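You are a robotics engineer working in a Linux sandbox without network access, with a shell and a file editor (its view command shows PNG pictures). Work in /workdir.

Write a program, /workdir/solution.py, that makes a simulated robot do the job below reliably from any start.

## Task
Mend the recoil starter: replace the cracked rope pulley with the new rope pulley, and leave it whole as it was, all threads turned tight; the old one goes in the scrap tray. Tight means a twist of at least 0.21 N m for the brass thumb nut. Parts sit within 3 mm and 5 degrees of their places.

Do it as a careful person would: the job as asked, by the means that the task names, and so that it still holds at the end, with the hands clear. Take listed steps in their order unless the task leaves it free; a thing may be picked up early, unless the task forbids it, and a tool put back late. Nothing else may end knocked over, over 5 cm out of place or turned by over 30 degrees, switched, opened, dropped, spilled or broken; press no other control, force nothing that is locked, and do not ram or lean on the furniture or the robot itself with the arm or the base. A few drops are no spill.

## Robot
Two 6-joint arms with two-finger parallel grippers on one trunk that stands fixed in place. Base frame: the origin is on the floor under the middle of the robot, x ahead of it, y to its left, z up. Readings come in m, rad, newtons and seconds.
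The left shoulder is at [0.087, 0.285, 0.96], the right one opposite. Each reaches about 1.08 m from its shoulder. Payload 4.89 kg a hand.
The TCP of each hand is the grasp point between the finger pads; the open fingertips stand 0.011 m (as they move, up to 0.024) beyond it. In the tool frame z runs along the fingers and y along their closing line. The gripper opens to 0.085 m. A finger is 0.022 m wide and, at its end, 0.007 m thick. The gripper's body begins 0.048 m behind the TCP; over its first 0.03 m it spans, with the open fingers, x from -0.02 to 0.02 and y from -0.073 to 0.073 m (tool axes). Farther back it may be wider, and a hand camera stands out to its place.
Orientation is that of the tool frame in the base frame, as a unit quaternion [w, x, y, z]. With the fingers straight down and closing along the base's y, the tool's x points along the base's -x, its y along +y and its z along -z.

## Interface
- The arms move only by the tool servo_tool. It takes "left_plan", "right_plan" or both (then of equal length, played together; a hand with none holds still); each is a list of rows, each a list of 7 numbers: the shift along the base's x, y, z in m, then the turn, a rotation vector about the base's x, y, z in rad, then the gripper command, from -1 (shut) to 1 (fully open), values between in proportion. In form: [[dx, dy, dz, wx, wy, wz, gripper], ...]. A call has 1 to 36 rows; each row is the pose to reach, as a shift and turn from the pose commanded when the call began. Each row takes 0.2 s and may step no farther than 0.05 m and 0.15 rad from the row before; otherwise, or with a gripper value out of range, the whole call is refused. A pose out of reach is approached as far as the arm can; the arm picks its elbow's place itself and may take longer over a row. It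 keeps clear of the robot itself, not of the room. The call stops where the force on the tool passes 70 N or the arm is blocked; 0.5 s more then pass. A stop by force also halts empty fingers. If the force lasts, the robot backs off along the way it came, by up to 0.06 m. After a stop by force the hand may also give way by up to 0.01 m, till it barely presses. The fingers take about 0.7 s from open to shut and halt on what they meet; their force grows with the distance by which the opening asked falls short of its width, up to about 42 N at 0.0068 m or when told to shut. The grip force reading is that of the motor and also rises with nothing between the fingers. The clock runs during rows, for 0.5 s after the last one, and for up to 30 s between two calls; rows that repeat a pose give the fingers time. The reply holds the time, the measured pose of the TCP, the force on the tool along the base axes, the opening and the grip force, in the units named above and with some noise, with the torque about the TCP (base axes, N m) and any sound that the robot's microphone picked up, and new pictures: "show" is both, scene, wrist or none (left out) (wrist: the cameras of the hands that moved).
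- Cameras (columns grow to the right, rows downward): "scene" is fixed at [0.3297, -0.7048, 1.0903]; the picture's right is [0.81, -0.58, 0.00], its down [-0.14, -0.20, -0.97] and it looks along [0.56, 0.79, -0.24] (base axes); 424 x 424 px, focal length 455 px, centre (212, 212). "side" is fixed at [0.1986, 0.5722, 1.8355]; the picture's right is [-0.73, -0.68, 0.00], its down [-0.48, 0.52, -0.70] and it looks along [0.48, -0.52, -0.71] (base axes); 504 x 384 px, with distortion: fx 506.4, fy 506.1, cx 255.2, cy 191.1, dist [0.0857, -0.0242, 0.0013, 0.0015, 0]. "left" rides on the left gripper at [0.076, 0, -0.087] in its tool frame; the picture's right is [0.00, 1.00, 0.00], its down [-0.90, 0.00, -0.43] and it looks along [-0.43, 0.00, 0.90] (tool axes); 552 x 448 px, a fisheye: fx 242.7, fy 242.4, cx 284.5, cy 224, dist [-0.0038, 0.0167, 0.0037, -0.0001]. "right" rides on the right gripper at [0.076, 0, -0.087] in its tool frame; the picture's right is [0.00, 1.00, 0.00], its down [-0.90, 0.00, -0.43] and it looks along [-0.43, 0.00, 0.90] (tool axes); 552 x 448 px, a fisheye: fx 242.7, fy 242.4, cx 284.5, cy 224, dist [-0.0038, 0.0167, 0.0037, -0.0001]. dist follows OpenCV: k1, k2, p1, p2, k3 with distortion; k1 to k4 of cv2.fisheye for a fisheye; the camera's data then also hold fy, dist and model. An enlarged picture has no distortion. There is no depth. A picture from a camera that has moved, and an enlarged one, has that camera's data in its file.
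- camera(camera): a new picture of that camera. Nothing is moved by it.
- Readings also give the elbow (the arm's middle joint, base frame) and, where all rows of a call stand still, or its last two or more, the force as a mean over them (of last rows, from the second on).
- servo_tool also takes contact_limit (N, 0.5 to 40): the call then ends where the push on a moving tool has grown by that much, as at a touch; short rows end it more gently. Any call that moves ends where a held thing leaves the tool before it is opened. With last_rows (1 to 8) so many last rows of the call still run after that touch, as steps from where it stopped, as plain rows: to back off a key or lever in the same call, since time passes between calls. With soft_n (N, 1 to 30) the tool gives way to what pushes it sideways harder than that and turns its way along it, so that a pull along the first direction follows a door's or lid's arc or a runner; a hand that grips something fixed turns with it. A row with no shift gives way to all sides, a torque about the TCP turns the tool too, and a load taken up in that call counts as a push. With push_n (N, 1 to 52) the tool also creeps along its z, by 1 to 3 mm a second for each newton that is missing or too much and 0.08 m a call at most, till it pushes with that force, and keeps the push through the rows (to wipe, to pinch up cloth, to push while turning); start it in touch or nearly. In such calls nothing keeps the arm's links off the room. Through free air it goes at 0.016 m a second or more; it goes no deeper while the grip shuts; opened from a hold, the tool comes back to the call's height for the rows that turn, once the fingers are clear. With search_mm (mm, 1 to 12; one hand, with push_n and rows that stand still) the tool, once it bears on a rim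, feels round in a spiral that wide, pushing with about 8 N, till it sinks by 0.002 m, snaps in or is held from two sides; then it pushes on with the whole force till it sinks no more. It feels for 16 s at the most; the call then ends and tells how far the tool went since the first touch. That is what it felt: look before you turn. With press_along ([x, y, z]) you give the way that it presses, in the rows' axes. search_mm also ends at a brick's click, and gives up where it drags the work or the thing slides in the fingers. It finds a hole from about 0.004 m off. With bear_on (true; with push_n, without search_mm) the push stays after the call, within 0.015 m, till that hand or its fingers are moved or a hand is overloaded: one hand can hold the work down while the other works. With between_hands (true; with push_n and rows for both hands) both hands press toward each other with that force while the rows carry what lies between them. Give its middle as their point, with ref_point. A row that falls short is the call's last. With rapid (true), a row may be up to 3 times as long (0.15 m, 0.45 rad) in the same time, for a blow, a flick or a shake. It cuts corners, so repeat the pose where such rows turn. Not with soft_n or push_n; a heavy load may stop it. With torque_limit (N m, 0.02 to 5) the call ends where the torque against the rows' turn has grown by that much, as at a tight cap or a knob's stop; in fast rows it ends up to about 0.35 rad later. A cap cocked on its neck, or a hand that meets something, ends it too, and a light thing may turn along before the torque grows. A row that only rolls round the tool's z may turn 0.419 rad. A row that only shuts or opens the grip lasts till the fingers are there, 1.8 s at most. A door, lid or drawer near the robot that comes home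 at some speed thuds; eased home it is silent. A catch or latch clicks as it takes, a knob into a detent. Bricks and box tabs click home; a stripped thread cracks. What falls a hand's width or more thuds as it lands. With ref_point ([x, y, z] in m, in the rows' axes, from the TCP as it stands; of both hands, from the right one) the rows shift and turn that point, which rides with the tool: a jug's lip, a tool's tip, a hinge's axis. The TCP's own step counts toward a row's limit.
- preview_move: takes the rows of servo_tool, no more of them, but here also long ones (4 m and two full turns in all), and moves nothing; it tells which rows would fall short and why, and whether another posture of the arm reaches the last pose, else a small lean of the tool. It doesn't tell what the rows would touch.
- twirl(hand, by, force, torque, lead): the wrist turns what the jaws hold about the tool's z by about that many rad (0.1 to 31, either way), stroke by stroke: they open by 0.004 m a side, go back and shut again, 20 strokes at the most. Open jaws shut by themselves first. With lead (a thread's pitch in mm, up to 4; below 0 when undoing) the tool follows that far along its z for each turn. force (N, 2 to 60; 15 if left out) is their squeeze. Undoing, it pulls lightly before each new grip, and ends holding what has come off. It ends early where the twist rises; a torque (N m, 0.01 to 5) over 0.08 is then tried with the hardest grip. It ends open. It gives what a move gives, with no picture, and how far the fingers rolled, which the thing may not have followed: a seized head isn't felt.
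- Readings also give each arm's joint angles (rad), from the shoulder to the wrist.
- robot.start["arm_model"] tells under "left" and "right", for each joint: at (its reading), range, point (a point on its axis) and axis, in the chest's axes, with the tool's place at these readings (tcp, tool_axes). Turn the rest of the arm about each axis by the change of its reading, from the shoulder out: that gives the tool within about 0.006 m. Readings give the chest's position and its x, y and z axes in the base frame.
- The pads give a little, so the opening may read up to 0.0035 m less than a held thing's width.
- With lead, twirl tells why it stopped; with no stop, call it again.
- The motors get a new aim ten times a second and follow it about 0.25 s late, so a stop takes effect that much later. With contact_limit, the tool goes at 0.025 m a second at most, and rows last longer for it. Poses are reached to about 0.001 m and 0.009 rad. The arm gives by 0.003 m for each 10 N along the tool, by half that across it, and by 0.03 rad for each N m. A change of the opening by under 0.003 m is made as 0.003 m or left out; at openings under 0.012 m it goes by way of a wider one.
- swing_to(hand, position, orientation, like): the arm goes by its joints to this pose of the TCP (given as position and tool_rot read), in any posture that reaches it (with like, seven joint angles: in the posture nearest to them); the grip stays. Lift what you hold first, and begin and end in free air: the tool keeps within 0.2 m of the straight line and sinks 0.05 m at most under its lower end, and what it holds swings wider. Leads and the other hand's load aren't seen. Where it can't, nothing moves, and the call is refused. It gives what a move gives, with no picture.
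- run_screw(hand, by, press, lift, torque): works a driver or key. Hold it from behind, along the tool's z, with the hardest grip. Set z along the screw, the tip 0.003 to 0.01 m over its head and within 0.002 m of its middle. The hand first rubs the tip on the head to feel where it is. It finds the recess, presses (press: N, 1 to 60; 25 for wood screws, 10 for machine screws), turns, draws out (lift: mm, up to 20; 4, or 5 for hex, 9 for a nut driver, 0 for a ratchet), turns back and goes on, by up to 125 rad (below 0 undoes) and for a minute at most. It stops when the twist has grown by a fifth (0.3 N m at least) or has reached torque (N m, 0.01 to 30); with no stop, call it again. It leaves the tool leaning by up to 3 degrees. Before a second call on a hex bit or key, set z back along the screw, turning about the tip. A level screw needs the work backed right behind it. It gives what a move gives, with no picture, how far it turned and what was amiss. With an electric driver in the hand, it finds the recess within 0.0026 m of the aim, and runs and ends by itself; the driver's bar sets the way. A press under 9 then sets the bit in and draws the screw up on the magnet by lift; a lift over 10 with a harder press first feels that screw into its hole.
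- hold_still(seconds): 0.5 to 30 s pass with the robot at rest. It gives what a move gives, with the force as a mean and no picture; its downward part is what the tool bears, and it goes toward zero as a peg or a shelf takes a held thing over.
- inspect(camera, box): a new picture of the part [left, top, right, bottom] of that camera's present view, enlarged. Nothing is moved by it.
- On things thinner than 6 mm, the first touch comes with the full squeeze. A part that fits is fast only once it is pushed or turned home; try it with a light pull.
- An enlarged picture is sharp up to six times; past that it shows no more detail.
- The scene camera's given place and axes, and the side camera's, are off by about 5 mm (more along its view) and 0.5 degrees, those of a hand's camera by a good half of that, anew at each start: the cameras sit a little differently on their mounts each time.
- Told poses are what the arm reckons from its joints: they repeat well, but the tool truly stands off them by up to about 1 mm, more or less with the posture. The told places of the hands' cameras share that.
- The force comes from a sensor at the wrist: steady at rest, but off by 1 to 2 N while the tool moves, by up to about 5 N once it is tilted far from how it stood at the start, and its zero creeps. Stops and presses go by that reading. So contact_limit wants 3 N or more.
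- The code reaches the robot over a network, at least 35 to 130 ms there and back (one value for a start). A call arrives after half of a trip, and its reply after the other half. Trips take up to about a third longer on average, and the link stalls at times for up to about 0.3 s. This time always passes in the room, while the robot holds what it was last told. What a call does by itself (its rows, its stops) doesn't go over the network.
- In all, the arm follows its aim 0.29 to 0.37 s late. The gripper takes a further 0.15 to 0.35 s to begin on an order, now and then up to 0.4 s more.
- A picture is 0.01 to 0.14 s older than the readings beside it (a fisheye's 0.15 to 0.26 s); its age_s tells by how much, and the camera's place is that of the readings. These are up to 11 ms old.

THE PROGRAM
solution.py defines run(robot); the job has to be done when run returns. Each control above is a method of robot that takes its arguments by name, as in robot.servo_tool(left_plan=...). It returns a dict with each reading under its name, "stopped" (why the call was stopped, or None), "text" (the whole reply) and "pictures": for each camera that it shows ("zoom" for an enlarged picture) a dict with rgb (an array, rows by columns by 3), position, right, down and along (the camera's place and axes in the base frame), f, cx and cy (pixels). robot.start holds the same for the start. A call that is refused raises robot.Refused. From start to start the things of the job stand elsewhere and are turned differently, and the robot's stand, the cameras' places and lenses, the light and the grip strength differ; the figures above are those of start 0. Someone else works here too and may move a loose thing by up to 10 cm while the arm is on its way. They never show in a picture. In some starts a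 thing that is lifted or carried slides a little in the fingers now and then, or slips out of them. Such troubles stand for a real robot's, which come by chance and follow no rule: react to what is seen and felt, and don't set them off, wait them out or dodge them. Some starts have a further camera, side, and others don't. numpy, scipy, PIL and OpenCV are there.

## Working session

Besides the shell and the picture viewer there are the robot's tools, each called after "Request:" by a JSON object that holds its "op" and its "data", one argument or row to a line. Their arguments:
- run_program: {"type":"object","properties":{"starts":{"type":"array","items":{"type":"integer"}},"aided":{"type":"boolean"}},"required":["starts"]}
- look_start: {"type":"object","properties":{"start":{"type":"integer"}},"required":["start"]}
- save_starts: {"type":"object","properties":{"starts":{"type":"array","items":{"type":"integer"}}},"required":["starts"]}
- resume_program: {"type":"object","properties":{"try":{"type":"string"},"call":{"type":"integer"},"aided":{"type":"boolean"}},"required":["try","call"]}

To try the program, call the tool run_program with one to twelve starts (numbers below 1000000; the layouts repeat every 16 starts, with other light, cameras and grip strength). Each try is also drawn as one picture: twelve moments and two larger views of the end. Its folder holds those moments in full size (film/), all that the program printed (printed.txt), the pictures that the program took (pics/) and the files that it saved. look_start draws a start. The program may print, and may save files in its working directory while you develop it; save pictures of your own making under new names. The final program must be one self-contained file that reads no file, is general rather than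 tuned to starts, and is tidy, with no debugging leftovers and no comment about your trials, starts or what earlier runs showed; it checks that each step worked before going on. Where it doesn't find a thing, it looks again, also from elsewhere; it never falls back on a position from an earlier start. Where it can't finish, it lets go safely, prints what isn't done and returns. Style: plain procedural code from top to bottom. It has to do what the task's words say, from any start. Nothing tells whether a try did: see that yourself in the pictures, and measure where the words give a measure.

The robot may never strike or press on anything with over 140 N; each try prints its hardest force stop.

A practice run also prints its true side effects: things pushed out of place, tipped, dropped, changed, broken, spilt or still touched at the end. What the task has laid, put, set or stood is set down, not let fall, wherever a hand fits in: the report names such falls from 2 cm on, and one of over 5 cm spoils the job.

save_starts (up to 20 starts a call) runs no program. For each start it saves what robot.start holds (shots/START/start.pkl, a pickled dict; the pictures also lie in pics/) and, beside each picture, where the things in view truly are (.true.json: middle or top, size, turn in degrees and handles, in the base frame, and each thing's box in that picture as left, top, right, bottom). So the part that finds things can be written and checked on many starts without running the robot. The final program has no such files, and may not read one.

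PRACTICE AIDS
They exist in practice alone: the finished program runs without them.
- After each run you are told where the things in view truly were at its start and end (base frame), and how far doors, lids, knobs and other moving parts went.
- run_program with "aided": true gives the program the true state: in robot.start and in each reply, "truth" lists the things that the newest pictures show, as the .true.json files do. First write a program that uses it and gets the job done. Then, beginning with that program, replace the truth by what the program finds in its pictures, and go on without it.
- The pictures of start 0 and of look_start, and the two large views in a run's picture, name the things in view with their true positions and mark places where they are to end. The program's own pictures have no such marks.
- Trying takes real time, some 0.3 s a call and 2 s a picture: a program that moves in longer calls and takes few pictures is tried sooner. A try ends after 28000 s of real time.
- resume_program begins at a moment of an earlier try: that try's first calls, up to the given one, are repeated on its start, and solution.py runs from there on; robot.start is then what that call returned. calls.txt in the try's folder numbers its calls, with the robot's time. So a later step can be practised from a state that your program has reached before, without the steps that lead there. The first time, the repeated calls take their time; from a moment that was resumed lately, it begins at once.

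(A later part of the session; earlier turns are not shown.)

```bash
cd /workdir && cat dev/p1.py
```

```text
"""Replace the cracked rope pulley of a recoil starter.

The left hand strips the starter (thumb nut, friction plate, two pawls), lays the cracked
pulley in the scrap tray, fits the new pulley and builds the starter up again. A pulley that
one hand cannot carry all the way changes hands on a bare spot of the bench. Things are found
by fitting their edges in the pictures of the hand cameras. Poses are 4 x 4 matrices in the
base frame; a thing's own frame has its origin in the middle of its foot and z up.
"""
from types import SimpleNamespace

import cv2
import numpy as np
from numpy.linalg import inv, norm
from scipy.ndimage import map_coordinates
from scipy.optimize import least_squares
from scipy.spatial.transform import Rotation

MM = 0.001
DEG = np.pi / 180


class Trouble(Exception):
    """A step did not go as it should."""


# ---------------------------------------------------------------- poses

def frame(position=(0, 0, 0), turn=(0, 0, 0)):
    pose = np.eye(4)
    pose[:3, :3] = Rotation.from_rotvec(turn).as_matrix()
    pose[:3, 3] = position
    return pose


def upright(position, yaw=0.0):
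    return frame(position, (0, 0, yaw))


def raised(pose, height):
    return frame((0, 0, height)) @ pose


def apply(pose, points):
    return points @ pose[:3, :3].T + pose[:3, 3]


def turn_of(pose):
    return Rotation.from_matrix(pose[:3, :3]).as_rotvec()


def yaw_of(pose):
    return np.arctan2(-pose[0, 1], pose[1, 1])


def tilt_of(pose):
    return np.arccos(np.clip(pose[2, 2], -1, 1))


def levelled(pose):
    return upright(pose[:3, 3], yaw_of(pose))


def apart(a, b):
    """Level distance between two poses."""
    return norm(a[:2, 3] - b[:2, 3])


def wrap(angle, period=2 * np.pi):
    return (angle + period / 2) % period - period / 2


# ---------------------------------------------------------------- shapes (drawn in mm)
# An edge point holds its place (x, y, z), its tangent (x, y, z) and the level direction (x, y)
# from which alone it shows, as the foot of a wall does; that is zero if it shows from all
# sides. Outlines run anticlockwise.

def level_edges(xy, z, tangent, foot):
    zero = np.zeros(len(xy))
    return np.column_stack([xy * MM, zero + z * MM, tangent, zero, foot * tangent[:, ::-1] * (1, -1)])


def ring(radius, z, centre=(0, 0), foot=0):
    angle = np.linspace(0, 2 * np.pi, int(12 * np.sqrt(radius)), endpoint=False)
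    out = np.column_stack([np.cos(angle), np.sin(angle)])
    return level_edges(centre + radius * out, z, out[:, ::-1] * (-1, 1), foot)


def outline(corners, z, spacing, foot=0):
    sides = []
    for start, end in zip(np.array(corners), np.roll(corners, -1, axis=0)):
        length = norm(end - start)
        count = max(1, int(length / spacing))
        shares = (np.arange(count)[:, None] + 1) / (count + 1)
        tangents = np.tile((end - start) / length, (count, 1))
        sides.append(level_edges(start + shares * (end - start), z, tangents, foot))
    return np.vstack(sides)


def rectangle(x, y):
    return [(x, y), (-x, y), (-x, -y), (x, -y)]


def on_side(rims, flanks, pose):
    """The edges of a thing that lies at this pose with its top toward -y: its rims, and the
    flanks (x, y, bottom, top) that stand out at its ends."""
    rims = np.vstack(rims)
    tangents = rims[:, 3:6] @ pose[:3, :3].T
    underside = np.cross(tangents, pose[:3, 2])[:, 2] < 0
    facing = np.where(rims[:, 6:].any(axis=1), 1, -1) * underside
    points = np.vstack([np.linspace((x, y, bottom), (x, y, top), 12) for x, y, bottom, top in flanks])
    return [np.column_stack([apply(pose, rims[:, :3]), tangents, 0 * facing, facing]),
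            np.column_stack([apply(pose, points * MM), np.tile((0, 1, 0, 0, 0), (len(points), 1))])]


def make_shape(edges, face, tint, period=0.0, solids=(), relief=(), grips=(), tips=0, slack=np.inf,
               tipping=(), axle=0):
    """face: points of even colour, whose tint lies within the given least and most.
    period: the turn after which it looks the same (0 if round).
    solids: cylinders (radius, bottom, top) on its axis, which hide what lies behind them.
    relief: blocks (height, outer, inner, x, y, half x, half y) to keep clear of. Each covers what
        lies between inner and outer from a rectangle, and is mirrored in both axes.
    grips: ways to take it (turn of the tool, width, opening on the way, most shift along the pads),
        the usual one first. Each is also kept with the tool turned about.
    tips: the height of the fingertips in a grip.
    slack: how far one picture may misjudge its level.
    tipping: for a thing that lies, the leans of the tool to take it and to set it down.
    axle: for a cylinder that lies along y, the height of its axis."""
    edges = np.vstack(edges)
    radius, height = norm(edges[:, :2], axis=1).max(), edges[:, 2].max()
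    relief = [np.pad(block, (0, 7 - len(block))) * MM for block in relief or [(height / MM, radius / MM)]]
    grips = [SimpleNamespace(turn=(turn + about) * DEG, width=width * MM, opening=opening * MM,
                             shift=shift * MM, usual=shift == 0 and width == grips[0][1])
             for shift in sorted(range(-16, 17, 4), key=abs)
             for turn, width, opening, most_shift in grips if abs(shift) <= most_shift for about in (0, 180)]
    return SimpleNamespace(
        edges=edges, face=face[:, :3], tint=np.array(tint), period=period, radius=radius, height=height,
        solids=np.reshape(solids, (-1, 3)) * MM, relief=relief, grips=grips, tips=tips * MM,
        slack=slack * MM, tipping=[lean * DEG for lean in tipping], axle=axle * MM)


def round_grips(width, opening):
    return [(turn, width, opening, 8) for turn in (0, 90, 45, -45)]


# Tints are hue in degrees and saturation.
WHITE = (-180, 0), (180, 0.22)
GREY = (-180, 0), (180, 0.33)
BEIGE = (26, 0.2), (64, 0.55)
RED = (-14, 0.3), (14, 1)
ORANGE = (13, 0.3), (34, 1)
BRASS = (27, 0.45), (56, 1)

WINDOW = np.array([(30, -5.95), (43.6, -8.65), (43.6, 8.65), (30, 5.95)])
PIN_OFFSET = 19
NEW_PULLEY, OLD_PULLEY = (make_shape(
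    [ring(58, 15), outline(WINDOW, 15, 1.5), outline(-WINDOW, 15, 1.5), ring(29, 15, foot=1),
     ring(28.9, 30.5), ring(7.2, 30.7), ring(1.7, 40, (0, PIN_OFFSET)), ring(1.7, 40, (0, -PIN_OFFSET))],
    ring(50, 15), tint, np.pi, solids=[(58, 0, 14), (29, 15, 30)],
    relief=[(15, 58), (31, 29), (40, 2, 0, 0, PIN_OFFSET)], grips=round_grips(57, 80), tips=19, slack=0.6)
    for tint in (WHITE, BEIGE))

PAWL_BORE = -10.5
PAWL_GRIPS = [(90, 32.6, 44, 8), (0, 10, 20, 16)]
PAWL_RELIEF = [(11, 5.8, 0, 0, 0, 10.5)]
PAWL_OUTLINE = np.array([(9.5, -3.95), (16.3, -0.5), (9.5, 3.95)] + [
    (PAWL_BORE + 5.8 * np.cos(a), 5.8 * np.sin(a)) for a in np.linspace(43, 317, 21) * DEG])
PAWL, PAWL_UPSIDE_DOWN = (make_shape(
    [outline(corners, 10.7, 1), outline(corners, 0.2, 2, foot=1), ring(3.45, 10.7, (PAWL_BORE, 0))],
    outline(rectangle(5, 2), 10.7, 1), ORANGE, 2 * np.pi,
    relief=PAWL_RELIEF, grips=PAWL_GRIPS, tips=2.5, slack=1.1, tipping=tipping)
    for corners, tipping in ((PAWL_OUTLINE, ()), (PAWL_OUTLINE[::-1] * (1, -1), (0, 66))))
PAWL_ON_SIDE = make_shape(
    on_side([outline(PAWL_OUTLINE, 10.8, 1), outline(PAWL_OUTLINE, 0.2, 1, foot=1)],
            [(16.3, 0, 0.5, 10.5), (-16.3, 0, 0.5, 10.5), (-6.3, 3.95, 0.5, 10.5)],
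            frame((0, 5.5 * MM, 4.8 * MM), (0, 5.3 * DEG, 0)) @ frame(turn=(np.pi / 2, 0, 0))),
    outline(rectangle(5, 2), 8.8, 1), ORANGE, 2 * np.pi,
    relief=PAWL_RELIEF, grips=PAWL_GRIPS, tips=1, slack=1.1, tipping=(0, 66))

PLATE = make_shape(
    [ring(26.55, 3), ring(11.9, 3, foot=1), ring(11.6, 14), ring(4.9, 14)], ring(20, 3), GREY,
    solids=[(12, 3, 13)], relief=[(3, 27), (14, 11.5)], grips=round_grips(24, 42), tips=4.5, slack=0.9)
PLATE_UPSIDE_DOWN = make_shape(
    [ring(26.55, 14), ring(26.8, 11, foot=1), ring(4.9, 14)], ring(16, 14), GREY,
    grips=round_grips(53.5, 70), tips=2.5, slack=0.9, tipping=(31, 75))

NUT = make_shape(
    [ring(13.5, 15), ring(13.9, 3, foot=1), ring(4.7, 15)], ring(9, 15), BRASS,
    solids=[(14, 0, 14)], grips=round_grips(27.5, 44), tips=2.5, slack=1.1)
NUT_UPSIDE_DOWN = make_shape(
    [ring(13.5, 12), ring(13.9, 0, foot=1), ring(10, 12, foot=1), ring(9.8, 15), ring(4.7, 15)],
    ring(7.5, 15), BRASS, solids=[(10, 12, 14.5)], grips=round_grips(27.5, 44), tips=2.5, slack=1.1,
    tipping=(18, 66))
NUT_ON_SIDE = make_shape(
    on_side([ring(13.5, 15), ring(13.7, 3, foot=1), ring(9.8, 0, foot=1)],
            [(13.9, 0, 4, 14), (-13.9, 0, 4, 14)], frame((0, 9 * MM, 13.9 * MM), (np.pi / 2, 0, 0))),
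    outline(rectangle(6, 3), 26.5, 1), BRASS, 2 * np.pi,
    grips=[(90, 27.5, 44, 8), (0, 15, 28, 12)], tips=8, slack=1.5, tipping=(0, 66), axle=13.9)

HOUSING = make_shape(
    [outline(rectangle(78, 85), 9, 6), ring(68, 36), ring(64.9, 36)], ring(66.5, 36), RED, np.pi,
    solids=[(68, 9, 33)],
    relief=[(9, 0, 0, 0, 0, 78, 85), (36, 68, 65), (63, 7), (86, 4), (18, 11, 0, 54, 60), (30, 6, 0, 69)])
TRAY = make_shape(
    [outline(rectangle(79.6, 74.3), 26, 6)], outline(rectangle(72, 67), 10, 10), GREY, np.pi,
    relief=[(4, 0, 0, 0, 0, 79, 74), (26, 3, 0, 77, 0, 0, 72), (26, 3, 0, 0, 72, 77)])

# Seats in the housing's frame; the pawls' in the pulley's.
PULLEY_SEAT = frame((0, 0, 20 * MM))
PLATE_SEAT = frame((0, 0, 63 * MM))
NUT_SEAT = frame((0, 0, 77 * MM))
PAWL_SEATS = [upright((0, 0, 0), side) @ upright((0, -PIN_OFFSET * MM, 31 * MM), 28 * DEG)
              @ frame((-PAWL_BORE * MM, 0, 0)) for side in (np.pi, 0)]
STUD_TOP = 86 * MM
BOARD_THICKNESS = 6 * MM
TRAY_FLOOR = 4 * MM

STARTER = make_shape(
    [HOUSING.edges] + [shape.edges + np.pad(seat[:3, 3], (0, 5)) for shape, seat in
                       ((OLD_PULLEY, PULLEY_SEAT), (PLATE, PLATE_SEAT), (NUT, NUT_SEAT))],
    HOUSING.face, RED, np.pi, [(68, 9, 33), (29, 35, 50), (27, 63, 65), (12, 66, 77), (14, 77, 91)], slack=3)


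# ---------------------------------------------------------------- seeing

FREE = np.array([5 * MM] * 3 + [5 * DEG] * 3)
FLAT = FREE * [1, 1, 0, 0, 0, 1]
LEAST_SCORE = 0.45
SURE_SCORE = 0.55
NEAR = 0.025           # a thing that is sought farther off than this must also have its colour


def finger_reach(width):
    """How far the fingertips stand beyond the TCP at this opening."""
    return np.sqrt(0.0575 ** 2 - (width / 2 - 0.0055) ** 2) - 0.033


def project(lens, camera, points):
    local = (points - camera[:3, 3]) @ camera[:3, :3]
    if lens.get("model") == "fisheye":
        radius = np.hypot(local[..., 0], local[..., 1]) + 1e-9
        angle = np.arctan2(radius, local[..., 2])
        scale = angle * np.polyval([*lens["dist"][::-1], 1], angle ** 2) / radius
    else:
        scale = 1 / np.maximum(local[..., 2], 1e-3)
    focal = [lens["f"], lens.get("fy", lens["f"])]
    return local[..., :2] * scale[..., None] * focal + [lens["cx"], lens["cy"]]


def sample(image, pixels):
    grid = (pixels.reshape(len(pixels), -1, 2) - 0.5).astype(np.float32)
    values = cv2.remap(image, grid, None, cv2.INTER_LINEAR, borderMode=cv2.BORDER_REPLICATE)
    return values.reshape(*pixels.shape[:-1], -1)


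def colours(view, points):
    return sample(view.image, project(view.lens, view.camera, points))


def tinted(shape, rgb):
    """Which of these colours could be the shape's."""
    tint = cv2.cvtColor(rgb.reshape(len(rgb), -1, 3) + 2, cv2.COLOR_RGB2HSV).reshape(rgb.shape)[..., :2]
    tint[..., 0] = wrap(tint[..., 0], 360)
    return ((tint >= shape.tint[0]) & (tint <= shape.tint[1])).all(axis=-1)


def edge_field(image):
    """Per pixel a complex number: size 0 to 1 for the edge's strength, angle twice its direction."""
    image = cv2.GaussianBlur(np.log(image + 20), (0, 0), 0.8)
    along = (cv2.Sobel(image, -1, 0, 1) - 1j * cv2.Sobel(image, -1, 1, 0)) / 8
    return (along ** 2).sum(-1) / ((abs(along) ** 2).sum(-1) + 0.0006)


def make_view(hand, picture):
    camera = np.eye(4)
    camera[:3] = np.column_stack([picture[key] for key in ("right", "down", "along", "position")])
    image = cv2.GaussianBlur(np.ascontiguousarray(picture["rgb"], np.float32), (0, 0), 0.9)
    return SimpleNamespace(lens=picture, camera=camera @ hand.correction, image=image,
                           field=edge_field(image), tool=hand.pose, width=hand.width,
                           held=hand.held and (hand.held.shape, hand.pose @ hand.hold))


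def behind_solids(shape, pose, points, eye):
    points, eye = apply(inv(pose), points), apply(inv(pose), eye)
    slope = (eye - points)[:, :2] / np.maximum(eye[2] - points[:, 2:], 1e-3)
    nearest = -(points[:, :2] * slope).sum(1) / ((slope ** 2).sum(1) + 1e-9)
    hidden = np.zeros(len(points), bool)
    for radius, bottom, top in shape.solids:
        rise = np.clip(nearest, np.maximum(bottom - points[:, 2], 0), top - points[:, 2])
        passing = norm(points[:, :2] + rise[:, None] * slope, axis=1)
        hidden |= (points[:, 2] < top) & (passing < radius - 0.5 * MM)
    return hidden


def in_sight(view, points):
    """Which points lie in the picture and not behind the gripper."""
    pixels = project(view.lens, view.camera, points)
    seen = ((pixels > 5) & (pixels < np.array(view.image.shape[1::-1]) - 5)).all(-1)
    local, eye = apply(inv(view.tool), points), apply(inv(view.tool), view.camera[:3, 3])
    for x in (0.011, 0, -0.011):
        share = (x - eye[0]) / np.minimum(local[..., 0] - eye[0], -1e-6)
        y, z = (eye[k] + share * (local[..., k] - eye[k]) for k in (1, 2))
        finger = (abs(y) > view.width / 2) & (abs(y) < view.width / 2 + 0.008 + 0.6 * (0.02 - z))
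        seen &= ~((share < 1) & (z < finger_reach(view.width) + MM) & (finger | (z < -0.03)))
    return seen


def unhidden(view, shape, pose, points):
    """Which of the shape's points are in sight, past the shape itself and a held thing."""
    points, eye = apply(pose, points), view.camera[:3, 3]
    seen = in_sight(view, points) & ~behind_solids(shape, pose, points, eye)
    if view.held and view.held[0] is not shape:
        seen &= ~behind_solids(*view.held, points, eye)
    return seen


def visible_edges(view, shape, pose):
    edges, eye = shape.edges, apply(inv(pose), view.camera[:3, 3])
    if shape.axle:
        spin = frame((0, 0, shape.axle), (0, np.arctan2(eye[0], eye[2]), 0)) @ frame((0, 0, -shape.axle))
        edges = np.column_stack([apply(spin, edges[:, :3]), edges[:, 3:6] @ spin[:3, :3].T, edges[:, 6:]])
    facing = (((eye[:2] - edges[:, :2]) * edges[:, 6:]).sum(axis=1) > 0.02) | ~edges[:, 6:].any(axis=1)
    return edges[facing & unhidden(view, shape, pose, edges[:, :3])]


def draw_edges(view, edges, pose):
    """Where these edge points fall in the picture, and their directions there."""
    points = apply(pose, edges[:, :3])
    pixels = project(view.lens, view.camera, points)
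    along = project(view.lens, view.camera, points + 1e-4 * edges[:, 3:6] @ pose[:3, :3].T) - pixels
    return pixels, along / norm(along, axis=1, keepdims=True)


def has_colour(view, shape, pose):
    face = shape.face[unhidden(view, shape, pose, shape.face)]
    return len(face) > 0 and tinted(shape, colours(view, apply(pose, face))).mean() > 0.6


def score(view, shape, pose):
    """How well the picture shows the shape at this pose: about 0 for not at all, 1 at most."""
    edges = visible_edges(view, shape, pose)
    if len(edges) < len(shape.edges) / 5:
        return 0.0
    pixels, along = draw_edges(view, edges, pose)
    field = view.field[pixels[:, 1].astype(int), pixels[:, 0].astype(int)]
    return float((field * (along[:, 0] - 1j * along[:, 1]) ** 2).real.mean())


def match(view, shape, pose, reach):
    """Pair the shape's edge points with the picture's edges up to reach pixels beside them."""
    edges = visible_edges(view, shape, pose)
    if len(edges) == 0:
        return None
    pixels, along = draw_edges(view, edges, pose)
    across = along[:, ::-1] * [-1, 1]
    steps = np.arange(-reach - 1.5, reach + 1.6, 0.5)
    lines = pixels[:, None] + steps[:, None] * across[:, None]
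    profile = sum(sample(view.image, lines + k * along[:, None]) for k in (-2, 0, 2)) / 3
    slope = norm(profile[:, 2:] - profile[:, :-2], axis=2) / (profile.mean((1, 2))[:, None] + 20)
    before, middle, after, steps = slope[:, :-2], slope[:, 1:-1], slope[:, 2:], steps[2:-2]
    peaks = middle * ((middle > before) & (middle >= after))
    best = np.arange(len(edges)), (np.sqrt(peaks) * np.exp(-(steps / reach) ** 2)).argmax(1)
    bend = np.minimum(before[best] - 2 * middle[best] + after[best], -1e-9)
    offset = steps[best[1]] + np.clip(0.25 * (before[best] - after[best]) / bend, -0.5, 0.5)
    weight = (peaks[best] > 0.015) * np.sqrt(peaks[best] / (peaks[best] + 0.1))
    return view, edges[:, :3], pixels + offset[:, None] * across, across, weight


def solve(pairings, pose, leeway, tolerance, camera_leeway=np.zeros(6)):
    """The pose, and the correction of the camera, that bring paired edges together."""
    def unpack(x):
        shift, correction = x[:6] * leeway, x[6:] * camera_leeway
        return pose @ frame(shift[:3], shift[3:]), frame(correction[:3], correction[3:])

    def misfit(x):
        placed, correction = unpack(x)
        terms = [x]
        for view, points, pixels, across, weight in pairings:
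            drawn = project(view.lens, view.camera @ correction, apply(placed, points))
            off = ((drawn - pixels) * across).sum(1) / tolerance
            terms.append(weight * tolerance * np.sign(off) * np.sqrt(np.log1p(off ** 2)))
        return np.concatenate(terms)

    return unpack(least_squares(misfit, np.zeros(12), max_nfev=15).x)


def fit(view, shape, pose, leeway, reaches):
    for reach in reaches:
        pairing = match(view, shape, pose, reach)
        if pairing:
            pose, _ = solve([pairing], pose, leeway, reach / 4)
    return pose


def scan(view, shape, guess, spread, count):
    """The likeliest poses in the plane of the guess, up to spread from it."""
    step = min(shape.radius / 22, 2.5 * MM)
    axis = np.arange(-spread - shape.radius - 2 * step, spread + shape.radius + 2 * step, step)
    x, y = np.meshgrid(axis, axis)

    def plane(z):
        return apply(guess, np.dstack([x, y, np.full_like(x, z)]))

    def cells_at(points, spin=1):
        offsets = np.round((points[:, 0] + 1j * points[:, 1]) * spin / step)
        return (offsets.imag * len(axis) + offsets.real).astype(int)

    cells = np.flatnonzero(np.maximum(abs(x), abs(y)) <= spread)
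    if spread > NEAR:
        colour = tinted(shape, colours(view, plane(shape.face[0, 2]))).astype(np.uint8)
        colour = cv2.dilate(colour, np.ones((3, 3))).ravel()
        cells = cells[sum(colour[cells + offset] for offset in cells_at(shape.face)) > 0.6 * len(shape.face)]
    edges = shape.edges[~shape.edges[:, 6:].any(axis=1)][::2]
    levels = np.round(edges[:, 2] / (2 * step)) * 2 * step
    fields = {z: (edge_field(colours(view, plane(z))) * in_sight(view, plane(z))).astype(np.complex64).ravel()
              for z in np.unique(levels)}
    best, best_yaw = np.full(len(cells), -np.inf), np.zeros(len(cells))
    for yaw in np.arange(0, shape.period + 1e-6, 2 * step / shape.radius):
        spin = np.exp(1j * yaw)
        expected = ((edges[:, 3] + 1j * edges[:, 4]) * spin).conj().astype(np.complex64) ** 2
        total = sum((fields[z].take(cells + offset) * direction).real
                    for z, offset, direction in zip(levels, cells_at(edges, spin), expected))
        best_yaw[total > best] = yaw
        best = np.maximum(best, total)
    poses, places = [], np.column_stack([x.take(cells), y.take(cells)])
    while len(poses) < count and np.isfinite(best).any():
        k = best.argmax()
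        poses.append(guess @ upright((*places[k], 0), best_yaw[k]))
        best[norm(places - places[k], axis=1) < 7 * step] = -np.inf
    return poses


def locate(view, shape, guess, spread):
    """The shape's pose in the picture, or None.

    It keeps the guess's level and tilt unless the picture speaks against them."""
    def rate(pose):
        doubt = 0.0 if has_colour(view, shape, pose) else 0.1 if spread <= NEAR else 1.0
        return score(view, shape, pose) - doubt

    def level_fit(pose, level):
        shift = inv(guess) @ pose
        return fit(view, shape, guess @ upright((*shift[:2, 3], level), yaw_of(shift)), FLAT, (6, 3, 2))

    starts = scan(view, shape, guess, spread, 1 if spread < shape.radius else 4)
    if shape.period > np.pi:
        starts += [pose @ upright((0, 0, 0), np.pi) for pose in starts[:1]]
    starts = [fit(view, shape, pose, FLAT, (10,)) for pose in [guess] + starts]
    free = max((fit(view, shape, pose, FREE, (10, 6, 4, 2)) for pose in starts), key=rate)
    shift = inv(guess) @ free
    poses = [level_fit(pose, 0) for pose in starts + [free]]
    if abs(shift[2, 3]) > shape.slack:
        poses.append(level_fit(free, shift[2, 3]))
    if tilt_of(shift) > max(2 * DEG, shape.slack / shape.radius):
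        poses += [free, fit(view, shape, free, 2 * FREE, (10, 10, 6, 6, 4, 2))]
    pose = max(poses, key=rate)
    if rate(pose) < LEAST_SCORE:
        return None
    turn = yaw_of(inv(guess) @ pose)
    return pose @ upright((0, 0, 0), (wrap(turn, shape.period) if shape.period else 0) - turn)
```

```bash
cd /workdir && sed -n 1,430p dev/p2.py
```

```text
# ---------------------------------------------------------------- moving

TOUCH = 3.0            # N
WRIST_RANGE = 2.88     # rad to either side; a full stroke is then eleven flats of the nut
UPRIGHT_REACH = 0.905  # from the arm's first axis, with the fingers straight down
HAND_LENGTH = 0.21     # from the wrist to the TCP
MOST_LEAN = 0.55
HOVER = 0.06


def make_hand(robot, name):
    arm = robot.start["arm_model"][name]
    hand = SimpleNamespace(robot=robot, name=name, command=1.0, grip=None, held=None, hold=None,
                           shoulder=np.add(arm["point"][0], robot.start["chest position"])[:2],
                           wrist_sense=np.sign(arm["axis"][-1][2]),
                           correction=np.eye(4), calibrated=False)
    view = make_view(hand, read(hand, robot.start)["pictures"][name])
    hand.lens, hand.mount, hand.aim = view.lens, inv(hand.pose) @ view.camera, hand.pose
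    return hand


def read(hand, reply):
    w, x, y, z = reply[hand.name + "_tool_rot"]
    hand.pose = frame(reply[hand.name + "_position"], Rotation.from_quat([x, y, z, w]).as_rotvec())
    hand.width = reply[hand.name + "_grip_width"]
    hand.twist = reply[hand.name + "_ft_torque"][2]
    hand.wrist = reply[hand.name + "_joint angles"][-1] * hand.wrist_sense
    return reply


def look(hand, centre, radius):
    """A picture from the hand's camera, enlarged to show this far round a point."""
    camera = hand.pose @ hand.mount @ hand.correction
    half = hand.lens["f"] * radius / norm(centre - camera[:3, 3])
    if half > 170:
        return make_view(hand, hand.robot.camera(camera=hand.name)["pictures"][hand.name])
    size = np.array(hand.lens["rgb"].shape[1::-1])
    middle = np.clip(project(hand.lens, camera, centre), half, size - half)
    box = [int(v) for v in (*(middle - half), *(middle + half))]
    return make_view(hand, hand.robot.inspect(camera=hand.name, box=box)["pictures"]["zoom"])


def look_at(hand, thing, spread):
    middle = apply(thing.pose, np.array([0, 0, min(thing.shape.height, 0.04) / 2]))
    return look(hand, middle, thing.shape.radius + spread)


def spot_check(hand, thing, spread):
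    """Look for a thing close to where it should be. Returns its pose or None."""
    return locate(look_at(hand, thing, spread), thing.shape, thing.pose, spread)


def step_between(start, goal):
    return np.concatenate([goal[:3, 3] - start[:3, 3], turn_of(goal @ inv(start))])


def stepped(pose, step):
    return frame(pose[:3, 3] + step[:3], turn_of(frame(turn=step[3:]) @ pose))


def servo(hand, rows, **limits):
    """Play the rows and tell whether something stopped them.

    Rows count from the commanded pose, round which the arm lands with some scatter;
    hand.aim is a running estimate of that pose."""
    plan = [[*map(float, row), hand.command] for row in rows]
    reply = read(hand, hand.robot.servo_tool(**{hand.name + "_plan": plan}, **limits))
    if np.any(rows):
        hand.aim = stepped(hand.aim, rows[-1])
        miss = step_between(hand.aim, hand.pose)
        lost = reply["stopped"] or norm(miss[:3]) > 3 * MM or norm(miss[3:]) > 2 * DEG
        hand.aim = hand.pose if lost else stepped(hand.aim, miss / 3)
    thing = hand.held
    if thing:
        thing.pose = hand.pose @ hand.hold
        if hand.width < hand.grip.width - 4.5 * MM:
            hand.held, thing.lost = None, True
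            raise Trouble("it slipped out of the fingers")
    return bool(reply["stopped"])


def set_fingers(hand, width):
    hand.command = float(np.clip(width / 0.0425 - 1, -1, 1))
    servo(hand, np.zeros((2, 6)))


def roll(hand, angle, rise=0.0, **limits):
    """Turn the wrist, anticlockwise as seen from above."""
    count = int(abs(angle) / 0.41) + 1
    whole = np.array([0, 0, rise, *(-angle * hand.aim[:3, 2])])
    return servo(hand, [whole * k / count for k in range(1, count + 1)], **limits)


def move(hand, goal, step=0.035, floor=lambda position: 0):
    """Go straight to the goal, but nowhere lower than floor(position)."""
    turn = wrap(hand.wrist + yaw_of(goal) - yaw_of(hand.pose)) - hand.wrist
    if abs(turn) > 1.3:
        roll(hand, turn)
    start, whole = hand.aim[:3, 3], step_between(hand.aim, goal)
    count = min(int(max(norm(whole[:3]) / step, norm(whole[3:]) / 0.14)) + 1, 34)
    rows = [whole * min(k / count, 1) for k in range(1, count + 3)]
    for row in rows:
        row[2] = max(row[2], floor(start + row[:3]) - start[2])
    stopped = servo(hand, rows)
    miss = step_between(hand.pose, goal)
    if stopped or norm(miss[:3]) > 6 * MM or norm(miss[3:]) > 3 * DEG:
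        raise Trouble(f"the {hand.name} hand cannot get there")


def rise(hand, height, **limits):
    """Go straight up, as far as the arm reaches."""
    count = int(height / 0.025) + 1
    return servo(hand, [[0, 0, height * min(k / count, 1), 0, 0, 0] for k in range(1, count + 3)], **limits)


def sink(hand, goal, step, push=TOUCH):
    """Go down to the goal or to the first touch. Returns the height left over the goal."""
    whole = step_between(hand.aim, goal)
    count = min(int(max(norm(whole[:3]) / step, norm(whole[3:]) / 0.14)) + 1, 34)
    servo(hand, [whole * min(k / count, 1) for k in range(1, count + 3)], contact_limit=push)
    return hand.pose[2, 3] - goal[2, 3]


def travel(hand, goal):
    """Go to the goal, gaining height first."""
    if apart(hand.pose, goal) > 5 * MM and goal[2, 3] > hand.pose[2, 3] + 3 * MM:
        rise(hand, min(goal[2, 3] - hand.pose[2, 3], 0.08))
    move(hand, goal)


def tool_pose(position, yaw, lean=0.0):
    """Fingers down, leaning toward yaw, with the camera behind them."""
    return upright(position, yaw) @ frame(turn=(0, np.pi - lean, 0))


def bearing(hand, pose):
    x, y = pose[:2, 3] - hand.shoulder
    return np.arctan2(y, x)


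def lean_for(hand, pose):
    """How far the fingers must lean outward to reach that far."""
    return max(norm(pose[:2, 3] - hand.shoulder) - UPRIGHT_REACH, 0) / HAND_LENGTH


def withdraw(hand):
    rest = tool_pose((hand.shoulder[0] + 0.45, hand.shoulder[1], 1.05), 0)
    if apart(hand.pose, rest) > 0.02:
        travel(hand, rest)


# ---------------------------------------------------------------- finding

SEARCH_PLACES = (0, 0), (0, 0.15), (0, -0.15), (-0.12, 0), (0.08, 0.1), (0.08, -0.1), (0, 0.3), (0, -0.3)
FARTHEST = 1.06        # x up to which the hands reach
MAP_STEP = 4 * MM


def make_thing(name, shapes, position=(0, 0, 0), seat=None):
    """shapes: the ways in which it may lie, the upright one first."""
    return SimpleNamespace(name=name, shapes=shapes, shape=shapes[0], pose=frame(position),
                           seat=seat, mounted=seat is not None, lost=False, failed_grips=[])


def overlook(hand, position, radius):
    """A picture from high over a place, or from as near to that as the arm gets."""
    out = position[:2] - (0.08, 0) - hand.shoulder
    over = hand.shoulder + out * min(1, 0.82 / norm(out))
    travel(hand, tool_pose((*over, position[2] + 0.25), 0, 0.2))
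    return look(hand, position, radius)


def above(hand, thing):
    lean = min(lean_for(hand, thing.pose), MOST_LEAN)
    return tool_pose(thing.pose[:3, 3] + (0, 0, 0.145), bearing(hand, thing.pose) if lean else 0, lean)


def level_at(job, thing, points, margin=1.5 * MM, slope=10):
    """For each point the level of all but this thing under it or within the margin.
    Farther off, a level falls away by the slope."""
    cells = (points[:, :2] - job.grid[0, 0, :2]) / MAP_STEP
    off_board = map_coordinates(job.off_board, cells.T[::-1], order=1, mode="nearest") > margin
    level = job.starter.pose[2, 3] - BOARD_THICKNESS * off_board
    for other in job.parts + [job.tray, job.starter]:
        if other is not thing and not other.lost:
            local = abs(apply(inv(levelled(other.pose)), points)[:, :2])
            for height, outer, inner, *box in other.shape.relief:
                distance = norm(np.maximum(abs(local - box[:2]) - box[2:], 0), axis=1)
                gap = np.maximum(distance - outer, inner - distance) - margin
                level = np.maximum(level, other.pose[2, 3] + height - slope * np.maximum(gap, 0))
    return level


def could_rest(job, thing, shape, pose):
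    """Whether the thing can lie there, as the drawings on the leaflet cannot."""
    if thing is job.starter:
        return tilt_of(pose) < 10 * DEG
    highest = level_at(job, thing, apply(pose, shape.edges[:, :3])).max()
    return tilt_of(pose) < 55 * DEG and job.starter.pose[2, 3] - 0.026 < pose[2, 3] < highest + 0.02


def recognise(job, view, thing, guesses):
    """The ways (score, shape, pose) in which the thing may lie near these guesses (pose, spread),
    the likeliest for each place and the likeliest of those first."""
    for twin in job.pawls:
        if thing in job.pawls and twin is not thing:
            pixels = project(view.lens, view.camera, apply(twin.pose, twin.shape.edges[:, :3]))
            cv2.fillConvexPoly(view.image, cv2.convexHull(pixels.astype(np.int32)), 0)
    ways = [(shape, locate(view, shape, *guess)) for shape in thing.shapes for guess in guesses]
    ways = [(score(view, shape, pose), shape, pose) for shape, pose in ways
            if pose is not None and could_rest(job, thing, shape, pose)]
    ways.sort(key=lambda way: -way[0])
    return [way for k, way in enumerate(ways) if all(apart(way[2], other[2]) > 0.02 for other in ways[:k])]


def search(job, hand, thing, spread):
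    """Look widely for a thing, from one place after another, and check it from close by."""
    start = frame((*thing.pose[:2, 3], job.starter.pose[2, 3]))
    for place in SEARCH_PLACES:
        guess = frame((*place, 0)) @ start
        view = overlook(hand, guess[:3, 3], spread + 0.03)
        guess[0, 3] = min(guess[0, 3], FARTHEST - spread)
        guesses = [(guess, spread)]
        if thing.shape is STARTER:
            guesses += [(raised(guess, level), spread) for level in (0.025, -0.025, 0.05, -0.05)]
        elif thing in job.parts:
            guesses += [(raised(job.starter.pose, level), 0.06) for level in (0.03, 0.055, 0.08)]
        for _, thing.shape, thing.pose in recognise(job, view, thing, guesses)[:3]:
            travel(hand, above(hand, thing))
            ways = recognise(job, look_at(hand, thing, 0.03), thing, [(levelled(thing.pose), 0.03)])
            if ways and ways[0][0] > SURE_SCORE:
                _, thing.shape, thing.pose = ways[0]
                return
    thing.pose = start
    raise Trouble(f"the {thing.name} is nowhere to be seen")


def find(job, hand, thing, hover):
    """Bring the hand to hover(), which follows the thing's pose, and measure the thing from there."""
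    for _ in range(4):
        travel(hand, hover())
        pose = spot_check(hand, thing, 0.02)
        if pose is None:
            search(job, hand, thing, 0.16)
            continue
        thing.pose = pose
        if apart(hand.pose, hover()) < 0.015:
            return
    raise Trouble(f"the {thing.name} cannot be made out from close by")


def find_from_above(job, hand, thing):
    find(job, hand, thing, lambda: above(hand, thing))


def confirm(hand, thing, spread):
    """Measure a thing again from where the hand is."""
    pose = spot_check(hand, thing, spread)
    if pose is None:
        raise Trouble(f"the {thing.name} is not where it should be")
    thing.pose = pose


def calibrate(job, hand, thing, hover, opening, height):
    """Learn how the camera sits on the hand: from views of a thing at three turns of the wrist,
    and from its level, felt at this height over its foot with the fingers at this opening."""
    find(job, hand, thing, lambda: raised(hover(), 0.01))
    start, pairings = hand.pose, []
    for turn in (1.4, -1.4, 0):
        move(hand, start @ frame(turn=(0, 0, turn)))
        view = look(hand, thing.pose[:3, 3] + (0, 0, height / 2), thing.shape.radius * 0.5 + 0.04)
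        pose = locate(view, thing.shape, thing.pose, 0.02)
        if pose is None:
            raise Trouble(f"lost sight of the {thing.name}")
        pairings.append(match(view, thing.shape, fit(view, thing.shape, pose, FREE, (3, 2)), 2))
    camera_leeway = np.array([3 * MM, 3 * MM, 6 * MM] + [0.3 * DEG] * 3)
    leeway = FREE * [1, 1, 0, 1, 1, 1]
    thing.pose, _ = solve(pairings, thing.pose, leeway, 20, camera_leeway)

    set_fingers(hand, opening)
    tips = np.array([(x, 0, finger_reach(opening)) for x in (-0.011, 0.011)])
    goal = hover()
    goal = raised(goal, thing.pose[2, 3] + height - apply(goal, tips)[:, 2].min())
    move(hand, raised(goal, 0.02))
    if not 2 * MM < sink(hand, raised(goal, -0.018), 1.5 * MM) < 0.034:
        raise Trouble(f"the {thing.name} is not where the fingers feel for it")
    thing.pose[2, 3] = apply(hand.pose, tips)[:, 2].min() - height
    rise(hand, 0.025)
    pose, correction = solve(pairings, thing.pose, leeway, 2, camera_leeway)
    for view, *_ in pairings:
        view.camera = view.camera @ correction
        if score(view, thing.shape, pose) < LEAST_SCORE:
            raise Trouble(f"the views of the {thing.name} disagree")
    thing.pose = levelled(pose)
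    hand.correction, hand.calibrated = hand.correction @ correction, True


def map_bench(job):
    """Note for each point of the bench how far the bare green top reaches round it."""
    x, y = np.meshgrid(np.arange(-0.36, 0.2, MAP_STEP), np.arange(-0.65, 0.45, MAP_STEP))
    job.grid = job.starter.pose[:3, 3] + np.dstack([x, y, np.full_like(x, -BOARD_THICKNESS)])
    bare = np.zeros(x.shape, bool)
    for hand, side in ((job.right, -0.35), (job.left, 0)):
        view = overlook(hand, job.starter.pose[:3, 3] + (-0.03, side, 0), 1.0)
        red, green, blue = cv2.split(cv2.GaussianBlur(colours(view, job.grid), (0, 0), 0.7))
        tint = np.dstack([(green - other) / (green + other + 10) for other in (red, blue)])
        seen = in_sight(view, job.grid) & (green > 25) & (abs(y - side) < 0.38)
        greenness = tint.min(axis=2)
        bench = np.median(tint[seen & (greenness > np.percentile(greenness[seen], 70))], axis=0)
        bare |= seen & (tint > bench - (0.06, 0.035)).all(axis=2)
    bare = np.pad(cv2.medianBlur(bare.astype(np.uint8), 5), 1)
    job.room = cv2.distanceTransform(bare, cv2.DIST_L2, cv2.DIST_MASK_PRECISE)[1:-1, 1:-1] * MAP_STEP


def free_spot(job, thing, hands, near, wanted):
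    """A spot for the thing that is bare this far round, near a point and in easy reach of these hands."""
    room = job.room
    for other in job.parts + [job.tray, job.starter] + job.obstacles:
        if other is not thing:
            distance = norm(job.grid[..., :2] - other.pose[:2, 3], axis=2)
            room = np.minimum(room, distance - other.shape.radius)
    for hand in hands:
        room = room * (norm(job.grid[..., :2] - hand.shoulder, axis=2) < UPRIGHT_REACH - 0.02)
    merit = 30 * np.minimum(room, wanted) - norm(job.grid[..., :2] - near, axis=2)
    best = np.unravel_index(merit.argmax(), merit.shape)
    if room[best] < 0.7 * wanted:
        raise Trouble("there is no free spot on the bench")
    return job.grid[best]


# ---------------------------------------------------------------- handling

MOST_LIFT = 4 * MM     # by which the fingertips may stay over their usual height


def grip_pose(hand, thing, grip, lean, share=0.0):
    """The tool's pose in this grip, following this share of the thing's tilt.
    A thing that lies is held near the fingers' lower edge."""
    shape, outward = thing.shape, bearing(hand, thing.pose)
    if shape.period > np.pi:
        yaw = yaw_of(thing.pose)
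    else:
        yaw = outward if lean else wrap(yaw_of(thing.pose), np.pi) * bool(shape.period)
    shift = 5 * MM if shape.tipping and grip.usual and not lean else grip.shift
    pads = tool_pose((0, 0, shape.tips + 4 * MM + 0.011 * np.sin(lean) - shape.height / 2), outward, lean)
    tool = upright((0, 0, 4 * MM - finger_reach(grip.width)), outward - yaw - grip.turn) @ frame((shift, 0, 0))
    tilt = turn_of(thing.pose @ inv(levelled(thing.pose)))
    return frame(apply(thing.pose, np.array([0, 0, shape.height / 2])), share * tilt) @ pads @ tool


def hand_outline(grip):
    """Points on the fingers as they come in and close, on the gripper and on its camera."""
    tip, side = finger_reach(grip.width), grip.opening / 2
    fingers = [(0.011, y, tip) for y in np.linspace(grip.width / 2, side + 0.007, 4)]
    body = [(0.011, side + 0.016, tip - 0.02), (0.02, 0.073, -0.048), (0.04, 0.04, -0.09)]
    points = [(k * x, y, z) for x, y, z in fingers + body for k in (-1, 0, 1)] + [(0.1, 0.02, -0.075)]
    return np.array([(x, k * y, z - back) for x, y, z in points for k in (-1, 1) for back in (0, 0.025)])


def plan_grip(job, hand, thing, least_lean):
    """Choose a grip that has room, is in reach and has not failed. Returns the tool's pose in it."""
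    shape, options = thing.shape, []
    lean = max(lean_for(hand, thing.pose), least_lean)
    if lean > MOST_LEAN:
        raise Trouble(f"it is too far for the {hand.name} hand")
    for rank, grip in enumerate(shape.grips):
        for share in (1, 0.5, 0) if tilt_of(thing.pose) > 6 * DEG else (0,):
            pose = grip_pose(hand, thing, grip, max([lean] + shape.tipping[:rank == 0]), share)
            points = apply(pose, hand_outline(grip))
            lift = max((level_at(job, thing, points) + MM - points[:, 2]).max(), 0)
            overreach = lean_for(hand, pose @ frame((0, 0, -HAND_LENGTH))) > 0.04
            overturn = abs(wrap(yaw_of(pose) - bearing(hand, pose))) > 2.7
            askew = abs(pose[:3, 1] @ thing.pose[:3, 2])
            failures = sum((other is grip) + (other.width == grip.width) for other in thing.failed_grips)
            cost = (2 * max(lift - 2 * MM, 0) / MM + 20 * askew + 4 * failures + 100 * (overreach or overturn)
                    + rank / len(shape.grips) - share)
            options.append((cost, grip, raised(pose, min(lift, MOST_LIFT))))
    _, hand.grip, pose = min(options, key=lambda option: option[0])
    return pose


def feel_down(hand, goal, beyond):
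    """Bring the open fingers down to the goal, and beyond it where a thing lies so low that they
    must touch down. Returns the pose at which they can close, which makes them longer."""
    short = sink(hand, goal, 5 * MM)
    if beyond and short < 1.5 * MM:
        goal = goal @ frame((0, 0, beyond))
        short = sink(hand, goal, 2 * MM)
    if short < 1.5 * MM:
        return goal
    growth = finger_reach(hand.grip.width) - finger_reach(hand.grip.opening)
    return goal @ frame((0, 0, 0.7 * MM - growth - short))


def reach_for(job, hand, thing, least_lean=0.0):
    """Bring the open fingers round a thing, trying one grip after another till they find room,
    and see that it is still between them."""
    def plan():
        return plan_grip(job, hand, thing, least_lean)

    if thing.lost:
        search(job, hand, thing, 0.16)
    if not hand.calibrated:
        calibrate(job, hand, thing, lambda: raised(plan(), HOVER), thing.shape.grips[0].opening, 15 * MM)
    for _ in range(4):
        find(job, hand, thing, lambda: plan() @ frame((0, 0, -HOVER)))
        goal = plan()
        set_fingers(hand, hand.grip.opening)
        move(hand, goal @ frame((0, 0, -0.045)))
        landing = feel_down(hand, goal, 8 * MM if thing.shape is PAWL_ON_SIDE else 0)
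        if landing[2, 3] < goal[2, 3] + 5 * MM:
            break
        thing.failed_grips.append(hand.grip)
        move(hand, goal @ frame((0, 0, -HOVER)))
    else:
        raise Trouble("the fingers find no room round it")
    pose = spot_check(hand, thing, 8 * MM)
    if pose is None or abs(landing[:3, 1] @ (pose - thing.pose)[:3, 3]) > (hand.width - hand.grip.width) / 2:
        raise Trouble("it is no longer between the fingers")
    goal, thing.pose = levelled(pose) @ inv(levelled(thing.pose)) @ landing, pose
    move(hand, raised(goal, landing[2, 3] - goal[2, 3]))


def close_on(hand, thing, squeeze=8 * MM):
    set_fingers(hand, hand.grip.width - squeeze)
    if abs(hand.width - hand.grip.width) > 3 * MM:
        thing.failed_grips.append(hand.grip)
        set_fingers(hand, hand.grip.opening)
```

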